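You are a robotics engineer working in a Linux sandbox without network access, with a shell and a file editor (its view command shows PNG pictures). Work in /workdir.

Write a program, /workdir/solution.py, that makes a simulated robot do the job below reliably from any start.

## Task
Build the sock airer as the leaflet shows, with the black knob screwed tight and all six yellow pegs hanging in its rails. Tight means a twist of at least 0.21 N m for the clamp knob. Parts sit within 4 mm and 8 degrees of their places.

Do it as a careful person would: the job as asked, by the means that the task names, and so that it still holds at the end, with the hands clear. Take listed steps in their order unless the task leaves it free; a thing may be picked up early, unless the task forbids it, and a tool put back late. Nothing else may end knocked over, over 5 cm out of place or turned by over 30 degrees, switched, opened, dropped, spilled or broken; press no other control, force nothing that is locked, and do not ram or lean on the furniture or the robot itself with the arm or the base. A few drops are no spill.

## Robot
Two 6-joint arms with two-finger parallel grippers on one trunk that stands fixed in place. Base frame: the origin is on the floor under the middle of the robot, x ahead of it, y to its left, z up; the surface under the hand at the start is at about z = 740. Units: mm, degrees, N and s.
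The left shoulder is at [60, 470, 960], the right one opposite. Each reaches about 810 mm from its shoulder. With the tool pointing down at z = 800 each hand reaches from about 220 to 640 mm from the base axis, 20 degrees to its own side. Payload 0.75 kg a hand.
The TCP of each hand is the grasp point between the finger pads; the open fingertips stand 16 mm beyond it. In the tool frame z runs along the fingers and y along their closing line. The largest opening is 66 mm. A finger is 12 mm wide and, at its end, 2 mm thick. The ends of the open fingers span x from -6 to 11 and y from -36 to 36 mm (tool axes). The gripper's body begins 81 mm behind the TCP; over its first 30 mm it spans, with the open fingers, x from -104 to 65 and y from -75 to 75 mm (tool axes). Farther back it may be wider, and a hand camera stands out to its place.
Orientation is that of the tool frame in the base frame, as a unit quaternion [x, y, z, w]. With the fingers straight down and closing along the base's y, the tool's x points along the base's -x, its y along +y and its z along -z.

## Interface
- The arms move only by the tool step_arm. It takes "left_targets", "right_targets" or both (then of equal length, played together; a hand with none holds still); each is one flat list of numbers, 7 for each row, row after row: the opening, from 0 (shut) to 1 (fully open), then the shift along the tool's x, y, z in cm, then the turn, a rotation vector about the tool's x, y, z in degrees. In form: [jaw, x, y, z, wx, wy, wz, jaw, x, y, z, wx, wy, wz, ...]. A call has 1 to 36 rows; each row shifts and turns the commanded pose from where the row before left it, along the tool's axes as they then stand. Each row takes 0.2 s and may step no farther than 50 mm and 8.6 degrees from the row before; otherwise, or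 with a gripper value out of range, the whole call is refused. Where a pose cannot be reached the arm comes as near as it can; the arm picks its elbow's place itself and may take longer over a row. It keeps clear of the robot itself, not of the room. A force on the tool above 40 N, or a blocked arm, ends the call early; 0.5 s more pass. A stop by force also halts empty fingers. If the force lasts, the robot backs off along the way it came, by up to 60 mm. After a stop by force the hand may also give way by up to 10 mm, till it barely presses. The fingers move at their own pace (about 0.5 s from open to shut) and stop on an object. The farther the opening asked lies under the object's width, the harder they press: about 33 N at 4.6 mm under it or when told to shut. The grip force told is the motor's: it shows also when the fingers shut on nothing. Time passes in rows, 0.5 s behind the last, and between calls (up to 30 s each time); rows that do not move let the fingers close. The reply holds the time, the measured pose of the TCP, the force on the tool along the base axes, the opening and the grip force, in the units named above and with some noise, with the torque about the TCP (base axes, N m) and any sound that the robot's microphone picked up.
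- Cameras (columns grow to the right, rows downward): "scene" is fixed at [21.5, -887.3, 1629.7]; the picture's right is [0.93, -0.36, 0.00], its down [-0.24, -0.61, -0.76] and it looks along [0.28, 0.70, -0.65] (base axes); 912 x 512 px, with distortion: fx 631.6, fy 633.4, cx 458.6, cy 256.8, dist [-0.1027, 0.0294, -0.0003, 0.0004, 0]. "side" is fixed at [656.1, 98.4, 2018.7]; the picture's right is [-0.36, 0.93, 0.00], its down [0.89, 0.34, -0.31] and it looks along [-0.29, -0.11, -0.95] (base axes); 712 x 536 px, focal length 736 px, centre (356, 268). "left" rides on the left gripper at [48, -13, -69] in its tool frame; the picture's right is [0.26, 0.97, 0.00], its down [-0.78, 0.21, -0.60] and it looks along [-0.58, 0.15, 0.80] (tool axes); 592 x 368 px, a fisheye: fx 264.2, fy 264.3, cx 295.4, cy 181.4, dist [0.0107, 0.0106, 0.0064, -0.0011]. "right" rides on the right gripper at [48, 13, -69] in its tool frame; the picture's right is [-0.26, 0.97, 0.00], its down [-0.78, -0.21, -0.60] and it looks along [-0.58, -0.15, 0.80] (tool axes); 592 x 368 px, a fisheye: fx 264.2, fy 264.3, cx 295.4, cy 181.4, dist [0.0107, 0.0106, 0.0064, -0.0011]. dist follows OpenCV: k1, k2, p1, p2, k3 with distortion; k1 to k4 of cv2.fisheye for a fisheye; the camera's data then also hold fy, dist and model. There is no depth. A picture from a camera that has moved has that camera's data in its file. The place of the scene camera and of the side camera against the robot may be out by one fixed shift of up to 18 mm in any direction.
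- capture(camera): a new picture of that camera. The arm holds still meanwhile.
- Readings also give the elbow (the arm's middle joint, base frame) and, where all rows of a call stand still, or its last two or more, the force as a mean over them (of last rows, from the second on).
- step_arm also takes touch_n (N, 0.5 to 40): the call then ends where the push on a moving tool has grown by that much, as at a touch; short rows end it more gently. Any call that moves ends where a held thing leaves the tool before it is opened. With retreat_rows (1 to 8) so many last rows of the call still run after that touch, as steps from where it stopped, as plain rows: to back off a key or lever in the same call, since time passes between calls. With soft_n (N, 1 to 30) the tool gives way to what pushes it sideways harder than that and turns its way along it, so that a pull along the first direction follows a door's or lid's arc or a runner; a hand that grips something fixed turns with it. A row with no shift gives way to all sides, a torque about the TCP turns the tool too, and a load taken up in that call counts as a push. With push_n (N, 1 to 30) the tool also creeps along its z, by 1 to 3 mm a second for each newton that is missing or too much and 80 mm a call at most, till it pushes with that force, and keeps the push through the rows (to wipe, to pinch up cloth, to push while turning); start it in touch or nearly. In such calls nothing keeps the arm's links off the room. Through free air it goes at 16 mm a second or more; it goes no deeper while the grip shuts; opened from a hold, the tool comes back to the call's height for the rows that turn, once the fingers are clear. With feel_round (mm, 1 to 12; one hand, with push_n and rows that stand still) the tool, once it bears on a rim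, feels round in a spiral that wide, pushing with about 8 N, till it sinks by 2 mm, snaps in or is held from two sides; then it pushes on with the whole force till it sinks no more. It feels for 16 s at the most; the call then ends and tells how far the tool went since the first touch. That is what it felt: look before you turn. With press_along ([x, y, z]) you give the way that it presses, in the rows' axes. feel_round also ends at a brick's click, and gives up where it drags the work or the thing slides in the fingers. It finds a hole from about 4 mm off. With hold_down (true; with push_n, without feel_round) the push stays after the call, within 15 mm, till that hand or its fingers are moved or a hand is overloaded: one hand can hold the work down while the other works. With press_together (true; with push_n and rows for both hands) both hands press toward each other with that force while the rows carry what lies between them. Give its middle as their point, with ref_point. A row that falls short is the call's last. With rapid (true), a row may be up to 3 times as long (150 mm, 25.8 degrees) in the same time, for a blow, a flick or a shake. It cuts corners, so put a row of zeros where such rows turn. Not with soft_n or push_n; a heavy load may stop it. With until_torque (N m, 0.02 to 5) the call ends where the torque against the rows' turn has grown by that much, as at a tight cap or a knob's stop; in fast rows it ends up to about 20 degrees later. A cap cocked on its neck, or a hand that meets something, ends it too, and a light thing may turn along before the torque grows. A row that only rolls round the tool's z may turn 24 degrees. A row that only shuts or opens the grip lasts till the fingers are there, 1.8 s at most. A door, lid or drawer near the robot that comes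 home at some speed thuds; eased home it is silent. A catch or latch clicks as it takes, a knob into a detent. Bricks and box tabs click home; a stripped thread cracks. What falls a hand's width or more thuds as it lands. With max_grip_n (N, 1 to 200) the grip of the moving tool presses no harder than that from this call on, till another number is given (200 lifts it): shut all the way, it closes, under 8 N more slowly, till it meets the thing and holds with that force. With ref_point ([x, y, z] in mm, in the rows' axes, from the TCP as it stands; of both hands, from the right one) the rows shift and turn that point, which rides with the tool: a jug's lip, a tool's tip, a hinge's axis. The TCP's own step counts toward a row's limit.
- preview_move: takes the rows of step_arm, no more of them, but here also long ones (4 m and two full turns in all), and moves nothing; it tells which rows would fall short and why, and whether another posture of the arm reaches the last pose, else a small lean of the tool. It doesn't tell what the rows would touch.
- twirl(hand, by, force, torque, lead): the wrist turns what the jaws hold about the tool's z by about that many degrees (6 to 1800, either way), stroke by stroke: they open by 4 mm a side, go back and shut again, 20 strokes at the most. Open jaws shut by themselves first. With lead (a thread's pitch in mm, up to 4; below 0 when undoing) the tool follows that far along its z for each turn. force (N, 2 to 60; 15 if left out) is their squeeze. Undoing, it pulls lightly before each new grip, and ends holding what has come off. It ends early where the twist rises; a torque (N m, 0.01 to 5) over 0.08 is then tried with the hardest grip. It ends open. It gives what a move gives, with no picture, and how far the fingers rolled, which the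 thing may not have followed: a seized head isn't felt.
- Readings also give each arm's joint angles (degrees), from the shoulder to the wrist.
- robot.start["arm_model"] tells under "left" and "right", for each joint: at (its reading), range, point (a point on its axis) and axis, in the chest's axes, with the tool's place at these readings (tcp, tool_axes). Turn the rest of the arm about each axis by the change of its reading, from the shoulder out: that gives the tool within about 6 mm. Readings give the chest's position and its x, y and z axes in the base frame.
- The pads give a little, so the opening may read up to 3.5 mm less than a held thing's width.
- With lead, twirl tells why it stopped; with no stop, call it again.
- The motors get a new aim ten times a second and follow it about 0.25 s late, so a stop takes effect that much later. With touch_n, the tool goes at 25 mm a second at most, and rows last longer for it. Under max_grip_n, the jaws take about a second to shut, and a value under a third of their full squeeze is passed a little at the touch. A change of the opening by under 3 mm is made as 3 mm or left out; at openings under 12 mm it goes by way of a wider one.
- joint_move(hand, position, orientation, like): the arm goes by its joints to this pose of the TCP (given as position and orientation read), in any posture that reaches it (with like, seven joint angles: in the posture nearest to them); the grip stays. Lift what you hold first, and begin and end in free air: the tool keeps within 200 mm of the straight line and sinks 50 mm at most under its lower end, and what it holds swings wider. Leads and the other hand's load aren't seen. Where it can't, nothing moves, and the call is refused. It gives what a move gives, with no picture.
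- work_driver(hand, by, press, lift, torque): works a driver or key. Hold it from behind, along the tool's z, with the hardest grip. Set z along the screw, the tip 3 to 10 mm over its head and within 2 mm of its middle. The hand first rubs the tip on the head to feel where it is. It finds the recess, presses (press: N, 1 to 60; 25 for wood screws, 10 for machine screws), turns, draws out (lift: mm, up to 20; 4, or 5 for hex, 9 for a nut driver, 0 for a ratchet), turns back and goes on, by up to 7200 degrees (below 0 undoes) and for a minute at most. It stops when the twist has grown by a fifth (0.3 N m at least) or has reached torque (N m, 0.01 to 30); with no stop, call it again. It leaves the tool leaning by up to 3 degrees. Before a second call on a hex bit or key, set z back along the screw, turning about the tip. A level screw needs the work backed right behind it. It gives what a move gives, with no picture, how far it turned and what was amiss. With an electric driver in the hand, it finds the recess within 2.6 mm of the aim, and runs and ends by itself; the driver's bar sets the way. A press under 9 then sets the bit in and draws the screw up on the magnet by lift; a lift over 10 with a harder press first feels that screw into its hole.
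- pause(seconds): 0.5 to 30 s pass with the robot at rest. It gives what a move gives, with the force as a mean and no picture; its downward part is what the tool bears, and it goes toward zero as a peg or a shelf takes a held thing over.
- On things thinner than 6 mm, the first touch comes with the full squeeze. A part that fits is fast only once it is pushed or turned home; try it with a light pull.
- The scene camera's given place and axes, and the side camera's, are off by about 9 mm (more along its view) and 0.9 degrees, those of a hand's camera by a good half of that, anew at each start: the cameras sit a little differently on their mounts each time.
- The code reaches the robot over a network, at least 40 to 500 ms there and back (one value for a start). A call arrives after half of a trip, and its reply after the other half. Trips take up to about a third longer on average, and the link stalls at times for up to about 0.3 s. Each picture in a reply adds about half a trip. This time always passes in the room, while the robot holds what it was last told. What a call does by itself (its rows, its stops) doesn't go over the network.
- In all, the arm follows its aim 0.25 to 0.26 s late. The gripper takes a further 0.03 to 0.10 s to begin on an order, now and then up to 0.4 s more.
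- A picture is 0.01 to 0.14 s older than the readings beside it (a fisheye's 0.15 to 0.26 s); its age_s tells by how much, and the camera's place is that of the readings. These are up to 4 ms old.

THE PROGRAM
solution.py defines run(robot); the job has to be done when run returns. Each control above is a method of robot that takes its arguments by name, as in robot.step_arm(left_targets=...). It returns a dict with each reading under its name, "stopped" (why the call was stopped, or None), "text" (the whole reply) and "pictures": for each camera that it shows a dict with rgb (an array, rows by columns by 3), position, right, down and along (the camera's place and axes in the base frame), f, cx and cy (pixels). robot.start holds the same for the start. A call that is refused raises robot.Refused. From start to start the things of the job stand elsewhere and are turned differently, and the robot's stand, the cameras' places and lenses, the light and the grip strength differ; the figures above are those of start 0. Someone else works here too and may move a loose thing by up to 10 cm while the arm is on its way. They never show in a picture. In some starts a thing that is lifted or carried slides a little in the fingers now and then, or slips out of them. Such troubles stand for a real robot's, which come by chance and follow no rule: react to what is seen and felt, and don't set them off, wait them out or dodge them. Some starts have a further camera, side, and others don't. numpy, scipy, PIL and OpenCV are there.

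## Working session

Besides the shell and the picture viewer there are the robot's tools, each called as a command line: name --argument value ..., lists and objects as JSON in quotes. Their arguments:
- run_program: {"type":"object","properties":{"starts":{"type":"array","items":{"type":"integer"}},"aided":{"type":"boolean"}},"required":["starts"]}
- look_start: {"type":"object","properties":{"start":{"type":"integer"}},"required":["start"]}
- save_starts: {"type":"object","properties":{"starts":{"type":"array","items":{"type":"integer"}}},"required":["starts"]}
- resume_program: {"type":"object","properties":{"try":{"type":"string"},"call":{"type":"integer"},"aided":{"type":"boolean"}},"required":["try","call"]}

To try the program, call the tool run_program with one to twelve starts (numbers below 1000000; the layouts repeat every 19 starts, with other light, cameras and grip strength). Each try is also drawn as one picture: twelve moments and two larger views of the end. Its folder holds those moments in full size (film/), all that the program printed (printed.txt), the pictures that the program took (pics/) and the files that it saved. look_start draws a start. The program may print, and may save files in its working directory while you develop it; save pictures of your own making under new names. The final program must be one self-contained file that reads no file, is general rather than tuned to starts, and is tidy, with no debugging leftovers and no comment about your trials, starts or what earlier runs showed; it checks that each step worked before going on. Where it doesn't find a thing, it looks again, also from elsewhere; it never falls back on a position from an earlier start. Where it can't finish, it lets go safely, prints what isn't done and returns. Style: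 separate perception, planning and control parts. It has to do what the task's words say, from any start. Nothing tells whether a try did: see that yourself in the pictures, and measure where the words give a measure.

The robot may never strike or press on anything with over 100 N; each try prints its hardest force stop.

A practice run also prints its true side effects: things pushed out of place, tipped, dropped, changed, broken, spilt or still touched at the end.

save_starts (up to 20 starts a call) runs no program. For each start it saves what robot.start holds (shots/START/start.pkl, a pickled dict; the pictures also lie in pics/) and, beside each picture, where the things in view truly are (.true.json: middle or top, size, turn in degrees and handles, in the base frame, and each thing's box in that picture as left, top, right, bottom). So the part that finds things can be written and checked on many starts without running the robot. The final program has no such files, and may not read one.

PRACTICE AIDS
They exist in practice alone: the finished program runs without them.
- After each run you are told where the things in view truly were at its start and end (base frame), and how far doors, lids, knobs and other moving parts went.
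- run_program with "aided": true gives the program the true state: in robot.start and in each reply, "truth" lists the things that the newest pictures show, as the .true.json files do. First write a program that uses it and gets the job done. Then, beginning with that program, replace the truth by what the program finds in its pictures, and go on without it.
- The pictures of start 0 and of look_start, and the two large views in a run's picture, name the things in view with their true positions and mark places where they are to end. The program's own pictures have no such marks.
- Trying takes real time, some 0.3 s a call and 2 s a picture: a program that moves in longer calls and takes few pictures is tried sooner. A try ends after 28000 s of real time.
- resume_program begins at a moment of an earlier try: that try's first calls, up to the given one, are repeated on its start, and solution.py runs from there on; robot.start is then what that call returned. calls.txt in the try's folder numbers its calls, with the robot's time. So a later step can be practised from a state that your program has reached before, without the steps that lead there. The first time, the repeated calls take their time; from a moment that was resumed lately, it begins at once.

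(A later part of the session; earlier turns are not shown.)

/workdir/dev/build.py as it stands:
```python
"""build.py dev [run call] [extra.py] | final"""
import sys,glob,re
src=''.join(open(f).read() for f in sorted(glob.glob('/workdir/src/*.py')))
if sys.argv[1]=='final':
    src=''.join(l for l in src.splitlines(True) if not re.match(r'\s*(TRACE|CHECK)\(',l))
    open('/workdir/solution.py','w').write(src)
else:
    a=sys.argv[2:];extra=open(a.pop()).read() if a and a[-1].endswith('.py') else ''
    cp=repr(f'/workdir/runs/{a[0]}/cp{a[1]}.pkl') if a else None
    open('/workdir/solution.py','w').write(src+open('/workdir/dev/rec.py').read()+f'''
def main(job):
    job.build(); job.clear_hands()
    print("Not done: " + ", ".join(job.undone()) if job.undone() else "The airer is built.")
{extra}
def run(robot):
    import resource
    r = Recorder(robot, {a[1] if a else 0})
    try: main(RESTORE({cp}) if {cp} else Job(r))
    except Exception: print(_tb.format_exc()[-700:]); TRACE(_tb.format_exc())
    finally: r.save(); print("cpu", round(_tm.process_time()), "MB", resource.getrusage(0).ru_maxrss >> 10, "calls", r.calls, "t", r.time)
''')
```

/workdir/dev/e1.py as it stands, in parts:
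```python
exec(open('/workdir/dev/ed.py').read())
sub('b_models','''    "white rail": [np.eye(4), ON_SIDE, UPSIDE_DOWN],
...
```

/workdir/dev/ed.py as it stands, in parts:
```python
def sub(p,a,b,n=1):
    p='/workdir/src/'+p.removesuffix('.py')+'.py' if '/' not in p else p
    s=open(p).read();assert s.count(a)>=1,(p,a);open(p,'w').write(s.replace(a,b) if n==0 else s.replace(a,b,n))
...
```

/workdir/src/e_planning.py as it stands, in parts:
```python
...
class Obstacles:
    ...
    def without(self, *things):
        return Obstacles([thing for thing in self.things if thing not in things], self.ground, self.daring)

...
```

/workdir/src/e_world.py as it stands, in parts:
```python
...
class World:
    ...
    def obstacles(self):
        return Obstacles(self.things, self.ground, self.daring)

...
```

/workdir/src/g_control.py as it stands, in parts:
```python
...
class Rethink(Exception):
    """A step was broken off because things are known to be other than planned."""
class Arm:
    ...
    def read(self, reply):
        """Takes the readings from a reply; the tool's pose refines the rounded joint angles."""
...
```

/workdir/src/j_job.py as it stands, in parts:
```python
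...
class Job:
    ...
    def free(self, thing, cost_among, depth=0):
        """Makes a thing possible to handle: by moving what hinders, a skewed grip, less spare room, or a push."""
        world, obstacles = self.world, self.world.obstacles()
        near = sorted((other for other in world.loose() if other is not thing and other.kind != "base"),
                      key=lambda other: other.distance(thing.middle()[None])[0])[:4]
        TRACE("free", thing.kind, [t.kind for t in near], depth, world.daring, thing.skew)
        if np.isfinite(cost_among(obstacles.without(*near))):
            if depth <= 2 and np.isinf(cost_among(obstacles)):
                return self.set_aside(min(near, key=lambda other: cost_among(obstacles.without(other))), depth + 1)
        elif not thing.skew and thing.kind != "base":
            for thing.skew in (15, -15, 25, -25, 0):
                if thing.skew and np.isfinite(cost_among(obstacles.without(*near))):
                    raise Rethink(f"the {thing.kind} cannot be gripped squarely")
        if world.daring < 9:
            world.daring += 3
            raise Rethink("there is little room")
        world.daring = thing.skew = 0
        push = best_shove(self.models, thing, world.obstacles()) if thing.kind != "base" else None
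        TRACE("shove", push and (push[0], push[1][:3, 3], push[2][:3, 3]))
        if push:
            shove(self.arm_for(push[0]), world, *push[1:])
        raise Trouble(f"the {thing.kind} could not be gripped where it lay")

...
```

```bash
cd /workdir && python - <<'EOF'
exec(open('/workdir/dev/ed.py').read())
sub('j_job','''            for thing.skew in (15, -15, 25, -25, 0):
                if thing.skew and np.isfinite(cost_among(obstacles.without(*near))):
                    raise Rethink(f"the {thing.kind} cannot be gripped squarely")
''','''            for skew in (15, -15, 25, -25):
                thing.skew = skew
                if np.isfinite(cost_among(obstacles.without(*near))):
                    raise Rethink(f"the {thing.kind} cannot be gripped squarely")
            thing.skew = 0
''')
EOF
python dev/build.py final && python dev/lint.py; cat dev/sim.py; cat dev/t67.py dev/t70.py dev/t52.py; sed -n 1,40p dev/lib.py
```

```text
unused top: ['run']
UNDEFINED top part
UNDEFINED top x
UNDEFINED top k
long []
exec(open('/workdir/dev/layouts.py').read().split("if __name__")[0])
from multiprocessing import Pool
OUT=[]
def TRACE(*a,**k): OUT.append(' '.join('%.1f'%x if isinstance(x,float) else str(x) for x in a))
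def fake_world(n):
    tr=layout_truth(n);things=truth_things(tr)
    for t in tr:
        if t['tilt']>20: things.append(Thing('peg',shift(*t['centre'][:2])@turn('z',t['yaw'])@resting_poses('peg')[1]))
    if not any(t.kind=='post block' for t in things): p=[t for t in things if t.kind=='post'][0];things.append(Thing('post block',p.pose@shift(z=-6)))
    if not any(t.kind=='cover' for t in things): b=[t for t in things if t.kind=='peg block'][0];things.append(Thing('cover',shift(b.pose[0,3]+55,b.pose[1,3]-220,740)))
    c=[t for t in things if t.kind=='cover'][0].pose[:2,3];dx,dy=c-[410,-415]
    g=Ground.__new__(Ground);g.step=6.;g.origin=TABLE_BOUNDS[0];x,y=np.meshgrid(np.arange(180,780,6.),np.arange(-600,600,6.),indexing='ij')
    g.table=(x>255+dx)&(y<350+dy);g.heights=np.zeros(x.shape)
    g.heights[(x>584+dx)&(y>-150+dy)&(y<270+dy)]=20
    g.heights[(abs(x-490-dx)<45)&(abs(y+510-dy)<45)]=270;g.heights[(abs(x-380-dx)<20)&(abs(y+510-dy)<20)]=110;g.heights[(y<-570+dy)]=100;g.heights[(x>580+dx)&(y<-490+dy)]=280
    g.wall=255+dx+520;g.fill_in();return World(things,g),(dx,dy)
class Sim(Job):
    def __init__(s,w):
        s.models={h:ArmModel(h) for h in SIDES};s.world=w;s.seatings={};s.relays=collections.Counter();s.log=[]
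    def info(s,m,pose):
        T=pose@m.grasp.pose;q=s.models[m.side].joints(T);return '%s%.0f/%.0f'%(m.side[0],angle_between(T[:3,2],-Z),q[2])
    def relay(s,m): s.log.append('~'+m.thing.kind[:4]);m.thing.pose=m.goal
    def slide(s,m): s.log.append('slide'+s.info(m,m.goal));m.thing.pose=m.goal
    def seat(s,m): s.log.append(m.thing.kind[:4].upper()+s.info(m,m.goal.pose(ENTRY[m.thing.kind])));s.world.add(m.thing,m.goal)
REAL={0:1007,1:39,13:123456,**{k:k for k in (2,3,4,5,6,7,8,9,11)}}
def one(n):
    OUT.clear();w,d=fake_world(n)
    if n in REAL:
        g=pickle.load(open(f'/workdir/runs/007_start{REAL[n]}/world.pkl','rb'))[2];lab,c=ndimage.label(g.heights)
        for k in range(1,c+1):
            if (lab==k).sum()<70 and np.argwhere(lab==k)[:,1].mean()*6-600>-400: g.heights[lab==k]=0
        solid=g.heights[...,None]>np.arange(60)*6;g.free=(ndimage.distance_transform_edt(~solid,6)-3).astype(np.float32);w.ground=g
    j=Sim(w);t0=time.time();err=''
    try:
        for _ in range(28):
            if not w.open_places(): break
            if KNOB in w.tower: w.is_tight=True
            try: j.place_base() if not w.tower else j.add_part(KIT[w.open_places()[0]])
            except Rethink: j.log.append('DARE')
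            else: w.daring=0
        else: err='LOOP'
    except Trouble as e: err=str(e)
    global J;J=j
    open(f'/workdir/view/sim{n}.txt','w').write('\n'.join(OUT))
    return f'{n} {np.round(d,-1)} site {w.site[:2,3]} {heading(w.site[:3,0]):.0f} {time.time()-t0:.0f}s {err} '+' '.join(j.log)
if __name__=='__main__':
    with Pool(2) as p:
        for r in p.imap(one,[int(a) for a in sys.argv[1:]] or range(19)): print(r,flush=True)
import lib
from t66 import *
from multiprocessing import Pool
def one(arg):
    r,a,b,P=arg;out=[f'--- {r} {P}']
    lib.TRACE=lambda *x,**k:out.append(str(x)[:420]) if x[0] in('candidates','fallen') else 0
    views,known,foreign=prep(r,a,b);t0=time.time()
    for t in known: t.shape=SHAPES[t.kind]
    find_things(views,['post'],known,(),foreign);find_things(views,['post'],known,known,foreign);out.append(str(time.time()-t0))
    t=None
    if t: out.append(f'{t.middle()} {t.pose[:3,2]}')
    return '\n'.join(out)
if __name__=='__main__':
  with Pool(2) as p:
    for r in p.imap(one,(('039_start61',252,288,(421,-188,841)),('039_start65',208,244,(365,-59,781)),('039_start61',300,336,(421,-188,841)),('039_start65',255,292,(365,-59,781)))): print(r,flush=True)
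import lib
from lib import *
from multiprocessing import Pool
def one(a):
    r,kind,P=a;run=f'/workdir/runs/{r}';job=restore(run,checkpoints(run)[-1]);w=job.world;w.ground=w.foreign;out=[r]
    t=min(w.loose(kind),key=lambda t:length(t.middle()-P));out.append(f'{t.middle()} {t.pose[:3,2]} tower {sorted(w.tower)}')
    for d in (0,3,6,9): w.daring=d;out.append(f'dare{d} {taking_costs(job.models,t,w.obstacles()).min():.1f}')
    w.daring=0;t0=time.time();p=best_shove(job.models,t,w.obstacles());out.append(f'{time.time()-t0:.1f}s')
    if p:
        out.append(f'{p[0]} {p[1][:3,3]} -> {p[2][:3,3]} z {p[1][:3,2]}');d=p[2][:3,3]-p[1][:3,3];old=t.pose;m=t.middle()
        for yaw in (0,30,-30,90):
            t.pose=shift(*(d-6*unit(d)+m))@turn('z',yaw)@shift(*-m)@old;t.pose=shift(z=TABLE_Z-t.lowest())@t.pose;out.append(f'{taking_costs(job.models,t,w.obstacles()).min():.1f}')
    return ' '.join(out)
if __name__=='__main__':
  with Pool(2) as p:
    for r in p.imap(one,(('039_start63','knob',(361,-97,756)),('039_start64','peg',(616,-182,748)),('039_start66','peg',(320,-10,764)))): print(r,flush=True)
import lib
from lib import *
from multiprocessing import Pool
def one(a):
    r,a,b=a;run=f'/workdir/runs/{r}';job=restore(run,a);w=job.world;w.daring=0;views=views_between(run,a,b,job.models)[-16:];out=[]
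    lib.TRACE=lambda *x,**k:out.append(' '.join(f'{k[:5]}{v*100:.0f}' for k,v in x[1]) if x[0]=='still there' else f'{x[1]}:{x[2]:.0f}/{x[3]*100:.0f}/{x[4]*100:.0f}' if x[0]=='in seat' and x[4]>.3 else f'{x[1:3]} {[t for t in x[3] if t[3]<.9 or "rail" in t[0]]}' if x[0]=='stock' else '')
    t0=time.time();survey(views,w);return f'{r}/{a} {time.time()-t0:.0f}s '+' '.join(o for o in out if o)
if __name__=='__main__':
  with Pool(2) as p:
    for r in p.imap(one,eval(sys.argv[1])): print(r,flush=True)
import sys,glob,pickle,time,json
sys.path[:0]=['/workdir/dev','/workdir']
exec(compile(''.join(open(f).read() for f in sorted(glob.glob('/workdir/src/*.py'))),'/workdir/all.py','exec'))
open('/workdir/all.py','w').write(''.join(open(f).read() for f in sorted(glob.glob('/workdir/src/*.py'))))
def TRACE(*a,**k): pass
def CHECK(*a): pass
from logs import load,full,pic
from mont import mont
np.set_printoptions(suppress=True,linewidth=220,precision=2)
cv2.setNumThreads(1)
KIND={'airer base':'base','airer post':'post','square hub':'hub','white rail':'white rail','red rail':'red rail','sock peg':'peg','round clamp disc':'disc','clamp knob':'knob','peg block':'peg block','post block':'post block','roller cover':'cover'}
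def tcp(rep,h): return pose_of(Rotation.from_quat(rep[h+'_orientation']).as_matrix(),rep[h+'_position'])
def campose(p): return pose_of(Rotation.from_matrix(np.c_[p['right'],p['down'],p['along']]).as_matrix(),p['position'])
def survey_views(run,use_cam=True):
    L=load(run);models={h:ArmModel(h) for h in SIDES};views=[];st=L[0][2];truth={}
    rm={h:inverse(tcp(st,h))@campose(st['pictures'][h]) for h in SIDES}
    for n,k,r in L:
        if isinstance(r,dict):
            for t in r.get('truth',[]): truth.setdefault((t['name'],round(t['centre'][0]/8),round(t['centre'][1]/8)),t)
        if n in('step_arm','start'): last=r
        if n=='capture':
            h=k['camera'];p=pic(r['pictures'][h]);T=campose(p)@inverse(rm[h]) if use_cam else tcp(last,h)
            views.append(View(p,models[h],solve_joints(SHOULDERS[h],T),last[h+'_width']))
    return models,views,list(truth.values())
def truth_things(truth):
    return [Thing(KIND[t['name']],shift(*t['centre'][:2],t['foot_top_z'][0])@turn('z',t['yaw'])) for t in truth if t['name'] in KIND and t['tilt']<5]
def draw(v,things,sc=2,gamma=.8,match=False):
    im=cv2.resize((255*(v.image[...,::-1]/255)**gamma).astype(np.uint8),None,fx=sc,fy=sc,interpolation=cv2.INTER_CUBIC)
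    for t in things:
        s=EdgeSamples.of(v,t,things)
        if len(s.points)<2: continue
        s.match(1)
        for p,o,w in zip(s.pixels,s.offsets,s.weights): cv2.circle(im,tuple(np.round(((p+.5)*sc-.5)*16).astype(int)),int(6*sc),(255,0,255) if w>0 and abs(o)<.9 or not match else (255,255,0),-1,cv2.LINE_AA,4)
    return im[::-1,::-1].copy()
def calibrated(run):
    models,views,truth=survey_views(run);e,c,th=pickle.load(open('/workdir/dev/cal7.pkl','rb'))[run]
    for h in SIDES: models[h].errors=e[h].copy()
    for v,cc in zip(views,c): v.place(cc);v.mask_fingers()
    return models,views,[Thing(k,p) for k,p in th],truth
def compare(things,truth):
```

View /workdir/start0/pics/000_side.png

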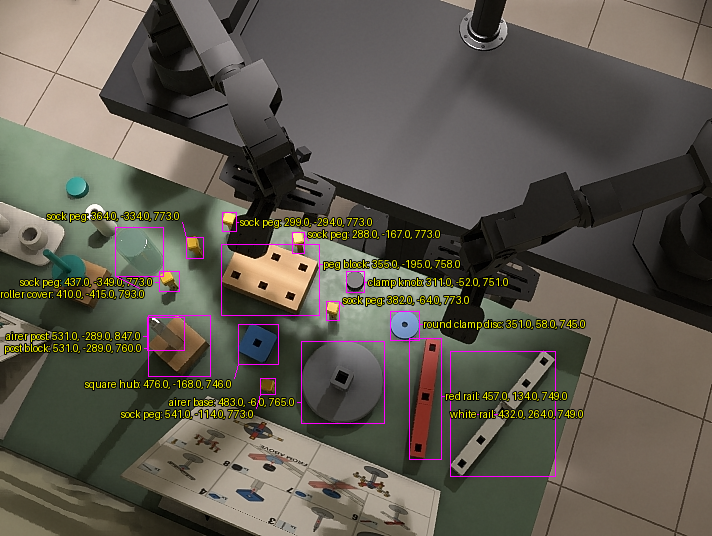

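```bash
cd /workdir/dev && export OMP_NUM_THREADS=1 && (timeout 500 python sim.py 0 5 6 13 2>&1 | cut -c1-330)
```

```text
0 [0. 0.] site [324. -36.] 150 33s  ~peg ~knob ~disc slider23/101 ~peg POSTr8/76 HUBr8/69 WHITl15/68 RED l23/60 DISCr15/74 KNOBr15/78 PEGr0/83 PEGl8/72 PEGr15/55 PEGr8/63 PEGr30/66 PEGr23/56
5 [ 0. 50.] site [324.  36.] 60 45s  ~peg ~peg ~knob ~disc slidel15/85 ~peg POSTr15/64 ~hub HUBr23/68 WHITl0/67 RED l15/69 DISCl15/78 KNOBl15/78 PEGl0/79 PEGr8/81 PEGl0/71 PEGl15/72 PEGr23/84 DARE ~peg ~peg ~peg ~peg PEGl30/65
6 [50.  0.] site [372. -36.] 75 34s  ~knob ~disc slider23/91 ~peg POSTr15/76 ~peg HUBr8/58 WHITl23/53 RED l23/63 DISCr15/68 KNOBr15/69 PEGr0/80 PEGr8/74 PEGl23/67 PEGr30/64 PEGr8/63 PEGr30/50
13 [0. 0.] site [324.  48.] 60 46s  ~disc slider23/78 ~peg ~peg ~peg POSTr15/59 HUBr23/64 WHITl0/71 RED l0/78 DISCl8/72 KNOBr23/60 PEGl0/82 PEGr8/77 PEGr15/71 PEGl8/77 PEGl30/69 PEGr30/42
```

```bash
cd /workdir/dev && export OMP_NUM_THREADS=1 && (timeout 200 python t70.py 2>&1 | cut -c1-250); ls ../runs/039_start61/cp*.pkl ../runs/041_start86/cp*.pkl | xargs -n1 basename | tr '\n' ' '; (timeout 350 python t52.py "[('039_start61',252,288),('039_start65',208,244)]" 2>&1 | cut -c1-400)
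```

```text
039_start63 [360.32 -97.67 755.15] [0.98 0.22 0.  ] tower [] dare0 inf dare3 5.1 dare6 3.6 dare9 2.7 4.0s right [ 337.47 -111.89  764.11] -> [380.6  -68.76 764.11] z [ 0.29  0.05 -0.96] 2.0 2.0 2.0 2.0
039_start64 [ 626.62 -180.82  747.54] [ 0.97 -0.22  0.08] tower [0, 1, 2, 3, 4, 5, 6, 7, 8, 9, 10, 12] dare0 inf dare3 inf dare6 inf dare9 inf 0.6s
039_start66 [322.64  -8.4  763.08] [-0.41 -0.91  0.03] tower [0, 1, 2, 3, 4, 5, 6, 8, 9, 10, 11, 12] dare0 inf dare3 inf dare6 inf dare9 inf 0.9s
cp132.pkl cp148.pkl cp164.pkl cp178.pkl cp188.pkl cp2.pkl cp225.pkl cp241.pkl cp252.pkl cp300.pkl cp348.pkl cp397.pkl cp446.pkl cp48.pkl cp494.pkl cp542.pkl cp96.pkl cp101.pkl cp116.pkl cp134.pkl cp161.pkl cp179.pkl cp2.pkl cp202.pkl cp219.pkl cp245.pkl cp264.pkl cp274.pkl cp310.pkl cp327.pkl cp351.pkl cp37.pkl cp384.pkl cp410.pkl cp475.pkl cp499.pkl cp535.pkl cp54.pkl cp566.pkl cp598.pkl cp625.pkl cp656.pkl cp692.pkl cp71.pkl cp84.pkl 039_start61/252 41s 1:0/10/84 1:36/13/80 base54 hub73 peg b66 post 77 peg72 peg66 peg65 peg62 cover52 red r71 peg69 knob70 white65 peg57 disc68 ([], []) [('red rail', [523.0, 237.0, 749.0], -178, 1.0), ('white rail', [414.0, 144.0, 749.0], 176, 1.0)]
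039_start65/208 18s 1:0/21/88 1:35/23/88 hub86 red r77 peg b72 post 87 peg71 peg72 cover61 knob79 disc75 peg74 peg65 peg78 white68 peg62 ([0, 1], []) [('red rail', [514.0, 179.0, 749.0], 9, 1.0), ('white rail', [451.0, 275.0, 749.0], 169, 1.0)]
```

```bash
cd /workdir && python dev/build.py final && grep -cE "TRACE|CHECK|_tb|Recorder|open\(" solution.py; grep -nE "TRACE|CHECK|_tb|Recorder|[^_]open\(" solution.py; cp solution.py dev/final042.py; cp -r src /tmp/src_042; md5sum solution.py
```

```text
0
97556cc847f15f30476f4ed287780959  solution.py
```

run_program --starts '[95,96,97,98,100,106,108,110,111,112]' --aided false

```text
start 95: the program ran to its end; ended at 1160 s after 537 calls; force stops 0; side effects: none; picture: runs/042_start95/film.png
truly, at the start (base frame, mm): airer base middle [483.0, -6.0, 765.0], turned -94.0 degrees; airer post middle [531.0, -289.0, 847.0], turned -109.0 degrees; square hub middle [476.0, -168.0, 746.0], turned -4.0 degrees; white rail middle [432.0, 264.0, 749.0], turned 161.0 degrees; red rail middle [457.0, 134.0, 749.0], turned 12.0 degrees; sock peg middle [541.0, -114.0, 773.0], turned -82.0 degrees; sock peg middle [288.0, -167.0, 773.0], turned -146.0 degrees; sock peg middle [299.0, -294.0, 773.0], turned -83.0 degrees; sock peg middle [364.0, -334.0, 773.0], turned 34.0 degrees; sock peg middle [382.0, -64.0, 773.0], turned -85.0 degrees; sock peg middle [437.0, -349.0, 773.0], turned 142.0 degrees; round clamp disc middle [351.0, 58.0, 745.0], turned 87.0 degrees; clamp knob middle [311.0, -52.0, 751.0], turned -94.0 degrees; peg block middle [355.0, -195.0, 758.0], turned -90.0 degrees; roller cover middle [410.0, -415.0, 793.0], turned 90.0 degrees; post block middle [531.0, -289.0, 760.0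], turned -109.0 degrees
truly, at the end (base frame, mm): airer base middle [318.0, -56.0, 765.0], turned -120.0 degrees; airer post middle [318.0, -56.0, 857.0], turned 150.0 degrees; square hub middle [318.0, -56.0, 912.0], turned 57.0 degrees; white rail middle [318.0, -56.0, 927.0], turned 146.0 degrees; red rail middle [318.0, -56.0, 927.0], turned -123.0 degrees; sock peg middle [364.0, 15.0, 919.0], turned -124.0 degrees; sock peg middle [267.0, -22.0, 919.0], turned 146.0 degrees; sock peg middle [411.0, -118.0, 919.0], turned -34.0 degrees; sock peg middle [272.0, -127.0, 919.0], turned 57.0 degrees; sock peg middle [370.0, -90.0, 919.0], turned 146.0 degrees; sock peg middle [225.0, 6.0, 919.0], turned 146.0 degrees; round clamp disc middle [318.0, -56.0, 941.0], turned -83.0 degrees; clamp knob middle [318.0, -56.0, 957.0], turned -129.0 degrees; roller cover middle [410.0, -415.0, 793.0], turned 90.0 degrees; spool middle [380.0, -510.0, 781.0], turned 90.0 degrees; roller handle middle [490.0, -500.0, 831.0], turned -90.0 degrees
Planning anew: the red rail lies differently
The airer is built.

start 96: the program ran to its end; ended at 1158 s after 528 calls; force stops 0; side effects: none; picture: runs/042_start96/film.png
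truly, at the start (base frame, mm): airer base middle [451.0, 7.0, 765.0], turned 104.0 degrees; airer post middle [491.0, -252.0, 847.0], turned -93.0 degrees; square hub middle [535.0, -145.0, 746.0], turned -98.0 degrees; white rail middle [430.0, 192.0, 749.0], turned 6.0 degrees; red rail middle [440.0, 130.0, 749.0], turned 1.0 degrees; sock peg middle [533.0, -321.0, 773.0], turned -81.0 degrees; sock peg middle [476.0, -120.0, 773.0], turned -164.0 degrees; sock peg middle [488.0, -338.0, 773.0], turned 172.0 degrees; sock peg middle [334.0, -377.0, 773.0], turned 53.0 degrees; sock peg middle [364.0, -328.0, 773.0], turned 141.0 degrees; sock peg middle [663.0, -248.0, 773.0], turned -23.0 degrees; round clamp disc middle [309.0, 61.0, 745.0], turned 69.0 degrees; clamp knob middle [307.0, -81.0, 751.0], turned -63.0 degrees; peg block middle [355.0, -195.0, 758.0], turned -90.0 degrees; post block middle [491.0, -252.0, 760.0], turned -93.0 degrees; roller cover middle [410.0, -415.0, 793.0], turned 90.0 degrees
truly, at the end (base frame, mm): airer base middle [324.0, -26.0, 765.0], turned 59.0 degrees; airer post middle [324.0, -26.0, 857.0], turned -30.0 degrees; square hub middle [324.0, -26.0, 912.0], turned -34.0 degrees; white rail middle [324.0, -26.0, 927.0], turned -34.0 degrees; red rail middle [324.0, -26.0, 927.0], turned -124.0 degrees; sock peg middle [372.0, 45.0, 919.0], turned -123.0 degrees; sock peg middle [416.0, -89.0, 919.0], turned 146.0 degrees; sock peg middle [278.0, -97.0, 919.0], turned -124.0 degrees; sock peg middle [273.0, 9.0, 919.0], turned -34.0 degrees; sock peg middle [375.0, -62.0, 919.0], turned -34.0 degrees; sock peg middle [232.0, 37.0, 919.0], turned 144.0 degrees; round clamp disc middle [324.0, -26.0, 941.0], turned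 78.0 degrees; clamp knob middle [324.0, -26.0, 957.0], turned -55.0 degrees; roller cover middle [410.0, -415.0, 793.0], turned 90.0 degrees; spool middle [380.0, -510.0, 781.0], turned 90.0 degrees; roller handle middle [490.0, -500.0, 831.0], turned -90.0 degrees
The airer is built.

start 97: the program ran to its end; ended at 1300 s after 550 calls; force stops 0; side effects: none; picture: runs/042_start97/film.png
truly, at the start (base frame, mm): airer base middle [467.0, 68.0, 765.0], turned 174.0 degrees; airer post middle [465.0, -212.0, 847.0], turned -110.0 degrees; square hub middle [454.0, -61.0, 746.0], turned 78.0 degrees; white rail middle [453.0, 297.0, 749.0], turned 35.0 degrees; red rail middle [440.0, 180.0, 749.0], turned 1.0 degrees; sock peg middle [525.0, -128.0, 773.0], turned 135.0 degrees; sock peg middle [284.0, -161.0, 773.0], turned -93.0 degrees; sock peg middle [379.0, -248.0, 773.0], turned -54.0 degrees; sock peg middle [287.0, -102.0, 773.0], turned 61.0 degrees; sock peg middle [495.0, -342.0, 773.0], turned 6.0 degrees; sock peg middle [552.0, -44.0, 773.0], turned 7.0 degrees; round clamp disc middle [329.0, 118.0, 745.0], turned 78.0 degrees; clamp knob middle [343.0, 0.0, 751.0], turned -156.0 degrees; peg block middle [355.0, -145.0, 758.0], turned -90.0 degrees; post block middle [465.0, -212.0, 760.0], turned -110.0 degrees; roller cover middle [410.0, -365.0, 793.0], turned 90.0 degrees
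truly, at the end (base frame, mm): airer base middle [315.0, 37.0, 765.0], turned 149.0 degrees; airer post middle [315.0, 37.0, 857.0], turned -32.0 degrees; square hub middle [316.0, 37.0, 912.0], turned -125.0 degrees; white rail middle [316.0, 37.0, 927.0], turned 55.0 degrees; red rail middle [316.0, 37.0, 927.0], turned 145.0 degrees; sock peg middle [246.0, 85.0, 919.0], turned -35.0 degrees; sock peg middle [252.0, -56.0, 919.0], turned 56.0 degrees; sock peg middle [280.0, -14.0, 919.0], turned -125.0 degrees; sock peg middle [379.0, 129.0, 919.0], turned -125.0 degrees; sock peg middle [385.0, -13.0, 919.0], turned 145.0 degrees; sock peg middle [352.0, 88.0, 919.0], turned 55.0 degrees; round clamp disc middle [316.0, 36.0, 941.0], turned -98.0 degrees; clamp knob middle [315.0, 37.0, 957.0], turned 58.0 degrees; spool middle [380.0, -460.0, 781.0], turned 90.0 degrees; roller cover middle [410.0, -365.0, 793.0], turned 90.0 degrees; roller handle middle [490.0, -450.0, 831.0], turned -90.0 degrees
truly, parts that move: light switch rocker turns from -7 (shut) to 7 (open) degrees: 7 at the start, 7 to 7 on the way, 7 at the end
The airer is built.

start 98: the program ran to its end; ended at 1251 s after 512 calls; force stops 0; side effects: none; picture: runs/042_start98/film.png
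truly, at the start (base frame, mm): airer base middle [426.0, 10.0, 765.0], turned 92.0 degrees; airer post middle [533.0, -236.0, 847.0], turned -96.0 degrees; square hub middle [537.0, -127.0, 746.0], turned 165.0 degrees; white rail middle [397.0, 201.0, 749.0], turned 6.0 degrees; red rail middle [447.0, 131.0, 749.0], turned -6.0 degrees; sock peg middle [409.0, -98.0, 773.0], turned 165.0 degrees; sock peg middle [650.0, -305.0, 773.0], turned -59.0 degrees; sock peg middle [553.0, -56.0, 773.0], turned 38.0 degrees; sock peg middle [408.0, -331.0, 773.0], turned -72.0 degrees; sock peg middle [310.0, 45.0, 773.0], turned -124.0 degrees; sock peg middle [303.0, -55.0, 773.0], turned 163.0 degrees; round clamp disc middle [485.0, 309.0, 745.0], turned -96.0 degrees; clamp knob middle [451.0, -247.0, 751.0], turned 172.0 degrees; peg block middle [355.0, -195.0, 758.0], turned -90.0 degrees; post block middle [533.0, -236.0, 760.0], turned -96.0 degrees; roller cover middle [410.0, -415.0, 793.0], turned 90.0 degrees
truly, at the end (base frame, mm): airer base middle [323.0, 37.0, 765.0], turned 58.0 degrees; airer post middle [323.0, 37.0, 857.0], turned -31.0 degrees; square hub middle [324.0, 37.0, 912.0], turned -120.0 degrees; white rail middle [324.0, 37.0, 927.0], turned 60.0 degrees; red rail middle [324.0, 37.0, 927.0], turned 150.0 degrees; sock peg middle [292.0, -17.0, 919.0], turned 60.0 degrees; sock peg middle [398.0, -6.0, 919.0], turned -30.0 degrees; sock peg middle [380.0, 134.0, 919.0], turned 60.0 degrees; sock peg middle [267.0, -60.0, 919.0], turned -120.0 degrees; sock peg middle [250.0, 80.0, 919.0], turned 150.0 degrees; sock peg middle [355.0, 90.0, 919.0], turned 60.0 degrees; round clamp disc middle [323.0, 37.0, 941.0], turned 129.0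 degrees; clamp knob middle [323.0, 37.0, 957.0], turned -144.0 degrees; roller cover middle [410.0, -415.0, 793.0], turned 90.0 degrees; spool middle [380.0, -510.0, 781.0], turned 90.0 degrees; roller handle middle [490.0, -500.0, 831.0], turned -90.0 degrees
The airer is built.

start 100: the program ran to its end; ended at 1567 s after 665 calls; force stops 0; side effects: none; picture: runs/042_start100/film.png
truly, at the start (base frame, mm): airer base middle [484.0, 68.0, 765.0], turned -86.0 degrees; airer post middle [496.0, -212.0, 847.0], turned -79.0 degrees; square hub middle [510.0, -87.0, 746.0], turned -51.0 degrees; white rail middle [402.0, 287.0, 749.0], turned 158.0 degrees; red rail middle [459.0, 186.0, 749.0], turned 1.0 degrees; sock peg middle [380.0, -307.0, 773.0], turned 68.0 degrees; sock peg middle [289.0, 66.0, 773.0], turned -58.0 degrees; sock peg middle [301.0, 7.0, 773.0], turned -23.0 degrees; sock peg middle [675.0, -187.0, 773.0], turned 0.0 degrees; sock peg middle [438.0, -120.0, 773.0], turned -117.0 degrees; sock peg middle [410.0, -41.0, 773.0], turned -25.0 degrees; round clamp disc middle [359.0, 106.0, 745.0], turned 98.0 degrees; clamp knob middle [355.0, 24.0, 751.0], turned 84.0 degrees; peg block middle [355.0, -145.0, 758.0], turned -90.0 degrees; post block middle [496.0, -212.0, 760.0], turned -79.0 degrees; roller cover middle [410.0, -365.0, 793.0], turned 90.0 degrees
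truly, at the end (base frame, mm): airer base middle [329.0, 43.0, 765.0], turned -123.0 degrees; airer post middle [329.0, 43.0, 857.0], turned -123.0 degrees; square hub middle [328.0, 44.0, 912.0], turned 55.0 degrees; white rail middle [328.0, 44.0, 927.0], turned -126.0 degrees; red rail middle [328.0, 44.0, 927.0], turned 145.0 degrees; sock peg middle [293.0, -7.0, 919.0], turned -125.0 degrees; sock peg middle [394.0, 135.0, 919.0], turned 54.0 degrees; sock peg middle [365.0, 94.0, 919.0], turned 54.0 degrees; sock peg middle [398.0, -5.0, 919.0], turned 145.0 degrees; sock peg middle [264.0, -47.0, 919.0], turned -126.0 degrees; sock peg middle [259.0, 92.0, 919.0], turned 145.0 degrees; round clamp disc middle [329.0, 44.0, 941.0], turned 45.0 degrees; clamp knob middle [329.0, 44.0, 957.0], turned 133.0 degrees; spool middle [380.0, -460.0, 781.0], turned 90.0 degrees; roller cover middle [410.0, -365.0, 793.0], turned 90.0 degrees; roller handle middle [490.0, -450.0, 831.0], turned -90.0 degrees
Planning anew: the red rail lies differently
Planning anew: the peg cannot be gripped squarely
Trouble: the fingers missed the peg
Planning anew: the peg cannot be gripped squarely
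Planning anew: the peg lies the other way round
Planning anew: there is little room
Planning anew: there is little room
Planning anew: there is little room
Trouble: the peg could not be gripped where it lay
Planning anew: the peg cannot be gripped squarely
The airer is built.

start 106: the program ran to its end; ended at 1530 s after 689 calls; force stops 0; side effects: none; picture: runs/042_start106/film.png
truly, at the start (base frame, mm): airer base middle [450.0, 112.0, 765.0], turned -96.0 degrees; airer post middle [499.0, -129.0, 847.0], turned -96.0 degrees; square hub middle [504.0, -27.0, 746.0], turned -4.0 degrees; white rail middle [417.0, 310.0, 749.0], turned -15.0 degrees; red rail middle [436.0, 226.0, 749.0], turned 2.0 degrees; sock peg middle [488.0, -208.0, 773.0], turned -53.0 degrees; sock peg middle [428.0, -23.0, 773.0], turned 51.0 degrees; sock peg middle [585.0, -255.0, 773.0], turned -114.0 degrees; sock peg middle [294.0, 20.0, 773.0], turned 150.0 degrees; sock peg middle [583.0, -162.0, 773.0], turned 101.0 degrees; sock peg middle [279.0, -134.0, 773.0], turned 111.0 degrees; round clamp disc middle [309.0, 84.0, 745.0], turned 90.0 degrees; clamp knob middle [476.0, -262.0, 751.0], turned -50.0 degrees; peg block middle [355.0, -95.0, 758.0], turned -90.0 degrees; roller cover middle [410.0, -315.0, 793.0], turned 90.0 degrees; post block middle [499.0, -129.0, 760.0], turned -96.0 degrees
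truly, at the end (base frame, mm): airer base middle [317.0, 60.0, 765.0], turned -120.0 degrees; airer post middle [316.0, 60.0, 857.0], turned -30.0 degrees; square hub middle [317.0, 60.0, 912.0], turned -32.0 degrees; white rail middle [317.0, 60.0, 927.0], turned 58.0 degrees; red rail middle [317.0, 60.0, 927.0], turned 149.0 degrees; sock peg middle [258.0, -36.0, 919.0], turned 59.0 degrees; sock peg middle [375.0, 155.0, 919.0], turned -122.0 degrees; sock peg middle [284.0, 7.0, 919.0], turned -121.0 degrees; sock peg middle [244.0, 103.0, 919.0], turned 149.0 degrees; sock peg middle [349.0, 112.0, 919.0], turned 58.0 degrees; sock peg middle [279.0, -134.0, 773.0], turned 111.0 degrees; round clamp disc middle [317.0, 60.0, 941.0], turned -83.0 degrees; clamp knob middle [316.0, 60.0, 957.0], turned 93.0 degrees; spool middle [380.0, -410.0, 781.0], turned 90.0 degrees; end cap middle [330.0, -500.0, 748.0], turned 90.0 degrees; roller handle middle [490.0, -400.0, 831.0], turned -90.0 degrees
truly, parts that move: light switch rocker turns from -7 (shut) to 7 (open) degrees: 7 at the start, 7 to 7 on the way, 7 at the end
Planning anew: there is little room
Planning anew: there is little room
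Planning anew: there is little room
Trouble: the peg could not be gripped where it lay
Planning anew: there is little room
Planning anew: there is little room
Planning anew: there is little room
Trouble: the peg could not be gripped where it lay
Planning anew: there is little room
Planning anew: there is little room
Planning anew: there is little room
Trouble: the peg could not be gripped where it lay
Planning anew: there is little room
Planning anew: there is little room
Planning anew: there is little room
Trouble: the peg could not be gripped where it lay
Planning anew: there is little room
Planning anew: there is little room
Planning anew: there is little room
Trouble: the peg could not be gripped where it lay
Planning anew: there is little room
Planning anew: there is little room
Planning anew: there is little room
Trouble: the peg could not be gripped where it lay
Not done: peg

start 108: the program ran to its end; ended at 2159 s after 728 calls; force stops 0; side effects: pa knob on the floor; picture: runs/042_start108/film.png
truly, at the start (base frame, mm): airer base middle [471.0, -1.0, 765.0], turned -6.0 degrees; airer post middle [509.0, -287.0, 847.0], turned -86.0 degrees; square hub middle [491.0, -147.0, 746.0], turned 7.0 degrees; white rail middle [469.0, 274.0, 749.0], turned 171.0 degrees; red rail middle [448.0, 123.0, 749.0], turned -11.0 degrees; sock peg middle [281.0, -178.0, 773.0], turned 112.0 degrees; sock peg middle [348.0, 188.0, 773.0], turned -114.0 degrees; sock peg middle [548.0, -208.0, 773.0], turned -164.0 degrees; sock peg middle [474.0, -218.0, 773.0], turned 175.0 degrees; sock peg middle [424.0, -230.0, 773.0], turned 59.0 degrees; sock peg middle [590.0, -284.0, 773.0], turned 51.0 degrees; round clamp disc middle [326.0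, 14.0, 745.0], turned -136.0 degrees; clamp knob middle [321.0, -53.0, 751.0], turned -93.0 degrees; peg block middle [338.0, -178.0, 758.0], turned -88.0 degrees; post block middle [509.0, -287.0, 760.0], turned -86.0 degrees; roller cover middle [410.0, -415.0, 793.0], turned 90.0 degrees
truly, at the end (base frame, mm): airer base middle [327.0, 41.0, 765.0], turned -30.0 degrees; airer post middle [327.0, 41.0, 857.0], turned -120.0 degrees; square hub middle [327.0, 41.0, 912.0], turned -29.0 degrees; white rail middle [327.0, 41.0, 927.0], turned -118.0 degrees; red rail middle [327.0, 41.0, 927.0], turned 151.0 degrees; sock peg middle [408.0, 212.0, 773.0], turned 49.0 degrees; sock peg middle [329.0, 206.0, 773.0], turned 163.0 degrees; sock peg middle [548.0, -208.0, 773.0], turned -164.0 degrees; sock peg middle [516.0, 21.0, 773.0], turned -64.0 degrees; sock peg middle [424.0, -230.0, 773.0], turned 59.0 degrees; sock peg middle [590.0, -284.0, 773.0], turned 51.0 degrees; round clamp disc middle [327.0, 41.0, 941.0], turned -76.0 degrees; clamp knob middle [548.0, 555.0, 11.0], turned -86.0 degrees; roller cover middle [410.0, -415.0, 793.0], turned 90.0 degrees; spool middle [380.0, -510.0, 781.0], turned 90.0 degrees; roller handle middle [490.0, -500.0, 831.0], turned -90.0 degrees
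Trouble: the knob is not in its seat
Trouble: the knob is not to be seen
Trouble: the knob is not to be seen
Trouble: the knob is not to be seen
Planning anew: there is little room
Planning anew: there is little room
Planning anew: there is little room
Trouble: the knob could not be gripped where it lay
Planning anew: there is little room
Planning anew: there is little room
Planning anew: there is little room
Trouble: the knob could not be gripped where it lay
Planning anew: there is little room
Planning anew: there is little room
Planning anew: there is little room
Trouble: the knob could not be gripped where it lay
Planning anew: there is little room
Planning anew: there is little room
Planning anew: there is little room
Trouble: the knob could not be gripped where it lay
Planning anew: there is little room
Planning anew: there is little room
Planning anew: there is little room
Trouble: the knob could not be gripped where it lay
Planning anew: there is little room
Planning anew: there is little room
Planning anew: there is little room
Trouble: the knob could not be gripped where it lay
Not done: knob, tightening, peg, peg, peg, peg, peg, peg

start 110: the program ran to its end; ended at 1304 s after 566 calls; force stops 0; side effects: none; picture: runs/042_start110/film.png
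truly, at the start (base frame, mm): airer base middle [496.0, -45.0, 765.0], turned -90.0 degrees; airer post middle [618.0, -320.0, 847.0], turned -79.0 degrees; square hub middle [520.0, -220.0, 746.0], turned 145.0 degrees; white rail middle [490.0, 150.0, 749.0], turned 1.0 degrees; red rail middle [539.0, 245.0, 749.0], turned 5.0 degrees; sock peg middle [377.0, -372.0, 773.0], turned 144.0 degrees; sock peg middle [372.0, -128.0, 773.0], turned 130.0 degrees; sock peg middle [603.0, -117.0, 773.0], turned 48.0 degrees; sock peg middle [562.0, -155.0, 773.0], turned 93.0 degrees; sock peg middle [495.0, -345.0, 773.0], turned -149.0 degrees; sock peg middle [453.0, -387.0, 773.0], turned -121.0 degrees; round clamp disc middle [573.0, 83.0, 745.0], turned -114.0 degrees; clamp knob middle [358.0, -33.0, 751.0], turned -61.0 degrees; peg block middle [405.0, -245.0, 758.0], turned -90.0 degrees; roller cover middle [460.0, -465.0, 793.0], turned 90.0 degrees; post block middle [618.0, -320.0, 760.0], turned -79.0 degrees
truly, at the end (base frame, mm): airer base middle [374.0, -91.0, 765.0], turned -110.0 degrees; airer post middle [374.0, -91.0, 857.0], turned -110.0 degrees; square hub middle [375.0, -91.0, 912.0], turned 157.0 degrees; white rail middle [374.0, -91.0, 927.0], turned 156.0 degrees; red rail middle [374.0, -91.0, 927.0], turned -113.0 degrees; sock peg middle [431.0, -116.0, 919.0], turned -23.0 degrees; sock peg middle [341.0, -169.0, 919.0], turned -113.0 degrees; sock peg middle [477.0, -136.0, 919.0], turned -24.0 degrees; sock peg middle [408.0, -13.0, 919.0], turned 67.0 degrees; sock peg middle [272.0, -46.0, 919.0], turned -24.0 degrees; sock peg middle [318.0, -66.0, 919.0], turned -24.0 degrees; round clamp disc middle [374.0, -91.0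, 941.0], turned 132.0 degrees; clamp knob middle [374.0, -91.0, 957.0], turned -14.0 degrees; roller cover middle [460.0, -465.0, 793.0], turned 90.0 degrees; spool middle [430.0, -560.0, 781.0], turned 90.0 degrees; roller handle middle [540.0, -550.0, 831.0], turned -90.0 degrees
truly, parts that move: door lever turns from 0 (shut) to 40 (open) degrees: -0 at the start, -0 to -0 on the way, -0 at the end; light switch rocker turns from -7 (shut) to 7 (open) degrees: 7 at the start, 7 to 7 on the way, 7 at the end
Planning anew: the red rail lies differently
The airer is built.

start 111: the program ran to its end; ended at 5013 s after 2584 calls; force stops 0; side effects: none; picture: runs/042_start111/film.png
truly, at the start (base frame, mm): airer base middle [440.0, 13.0, 765.0], turned -92.0 degrees; airer post middle [494.0, -265.0, 847.0], turned -95.0 degrees; square hub middle [457.0, -147.0, 746.0], turned -6.0 degrees; white rail middle [418.0, 239.0, 749.0], turned -32.0 degrees; red rail middle [409.0, 117.0, 749.0], turned 0.0 degrees; sock peg middle [422.0, -303.0, 773.0], turned -86.0 degrees; sock peg middle [299.0, -193.0, 773.0], turned 67.0 degrees; sock peg middle [581.0, -287.0, 773.0], turned 75.0 degrees; sock peg middle [428.0, -260.0, 773.0], turned -72.0 degrees; sock peg middle [368.0, -340.0, 773.0], turned -174.0 degrees; sock peg middle [287.0, -62.0, 773.0], turned -105.0 degrees; round clamp disc middle [316.0, -1.0, 745.0], turned -67.0 degrees; clamp knob middle [550.0, 7.0, 751.0], turned -23.0 degrees; peg block middle [355.0, -195.0, 758.0], turned -90.0 degrees; leaflet middle [687.0, 0.0, 873.0], turned -90.0 degrees; post block middle [494.0, -265.0, 760.0], turned -95.0 degrees
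truly, at the end (base frame, mm): airer base middle [320.0, -56.0, 765.0], turned -109.0 degrees; airer post middle [320.0, -56.0, 857.0], turned 159.0 degrees; square hub middle [320.0, -56.0, 912.0], turned 67.0 degrees; white rail middle [320.0, -56.0, 927.0], turned 156.0 degrees; red rail middle [320.0, -56.0, 927.0], turned -112.0 degrees; sock peg middle [422.0, -303.0, 773.0], turned -86.0 degrees; sock peg middle [559.0, -368.0, 748.0], turned 34.0 degrees; sock peg middle [581.0, -287.0, 773.0], turned 75.0 degrees; sock peg middle [428.0, -260.0, 773.0], turned -72.0 degrees; sock peg middle [368.0, -340.0, 773.0], turned -174.0 degrees; sock peg middle [288.0, -135.0, 919.0], turned -113.0 degrees; round clamp disc middle [320.0, -56.0, 941.0], turned -30.0 degrees; clamp knob middle [320.0, -56.0, 957.0], turned -49.0 degrees; spool middle [380.0, -510.0, 781.0], turned 90.0 degrees; roller cover middle [410.0, -415.0, 793.0], turned 90.0 degrees; roller handle middle [490.0, -500.0, 831.0], turned -90.0 degrees
Trouble: the disc is not where it was
Trouble: the peg is not where it was
Not done: peg, peg, peg, peg, peg

start 112: the program ran to its end; ended at 1192 s after 507 calls; force stops 0; side effects: none; picture: runs/042_start112/film.png
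truly, at the start (base frame, mm): airer base middle [472.0, 13.0, 765.0], turned -87.0 degrees; airer post middle [502.0, -246.0, 847.0], turned -93.0 degrees; square hub middle [521.0, -143.0, 746.0], turned 52.0 degrees; white rail middle [413.0, 181.0, 749.0], turned 3.0 degrees; red rail middle [443.0, 115.0, 749.0], turned 0.0 degrees; sock peg middle [389.0, -329.0, 773.0], turned -64.0 degrees; sock peg middle [454.0, -111.0, 773.0], turned 62.0 degrees; sock peg middle [304.0, 94.0, 773.0], turned -53.0 degrees; sock peg middle [327.0, -310.0, 773.0], turned 73.0 degrees; sock peg middle [292.0, -85.0, 773.0], turned -116.0 degrees; sock peg middle [472.0, -367.0, 773.0], turned -1.0 degrees; round clamp disc middle [439.0, 277.0, 745.0], turned 80.0 degrees; clamp knob middle [324.0, 1.0, 751.0], turned -27.0 degrees; peg block middle [355.0, -195.0, 758.0], turned -90.0 degrees; post block middle [502.0, -246.0, 760.0], turned -93.0 degrees; roller cover middle [410.0, -415.0, 793.0], turned 90.0 degrees
truly, at the end (base frame, mm): airer base middle [317.0, -27.0, 765.0], turned -124.0 degrees; airer post middle [317.0, -27.0, 857.0], turned -34.0 degrees; square hub middle [317.0, -26.0, 912.0], turned 53.0 degrees; white rail middle [317.0, -26.0, 927.0], turned -37.0 degrees; red rail middle [317.0, -26.0, 927.0], turned -127.0 degrees; sock peg middle [406.0, -95.0, 919.0], turned 143.0 degrees; sock peg middle [268.0, 10.0, 919.0], turned 143.0 degrees; sock peg middle [366.0, -64.0, 919.0], turned 143.0 degrees; sock peg middle [369.0, 41.0, 919.0], turned -127.0 degrees; sock peg middle [228.0, 41.0, 919.0], turned 143.0 degrees; sock peg middle [265.0, -94.0, 919.0], turned 53.0 degrees; round clamp disc middle [317.0, -27.0, 941.0], turned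 117.0 degrees; clamp knob middle [317.0, -27.0, 957.0], turned -77.0 degrees; roller cover middle [410.0, -415.0, 793.0], turned 90.0 degrees; spool middle [380.0, -510.0, 781.0], turned 90.0 degrees; roller handle middle [490.0, -500.0, 831.0], turned -90.0 degrees
The airer is built.
```

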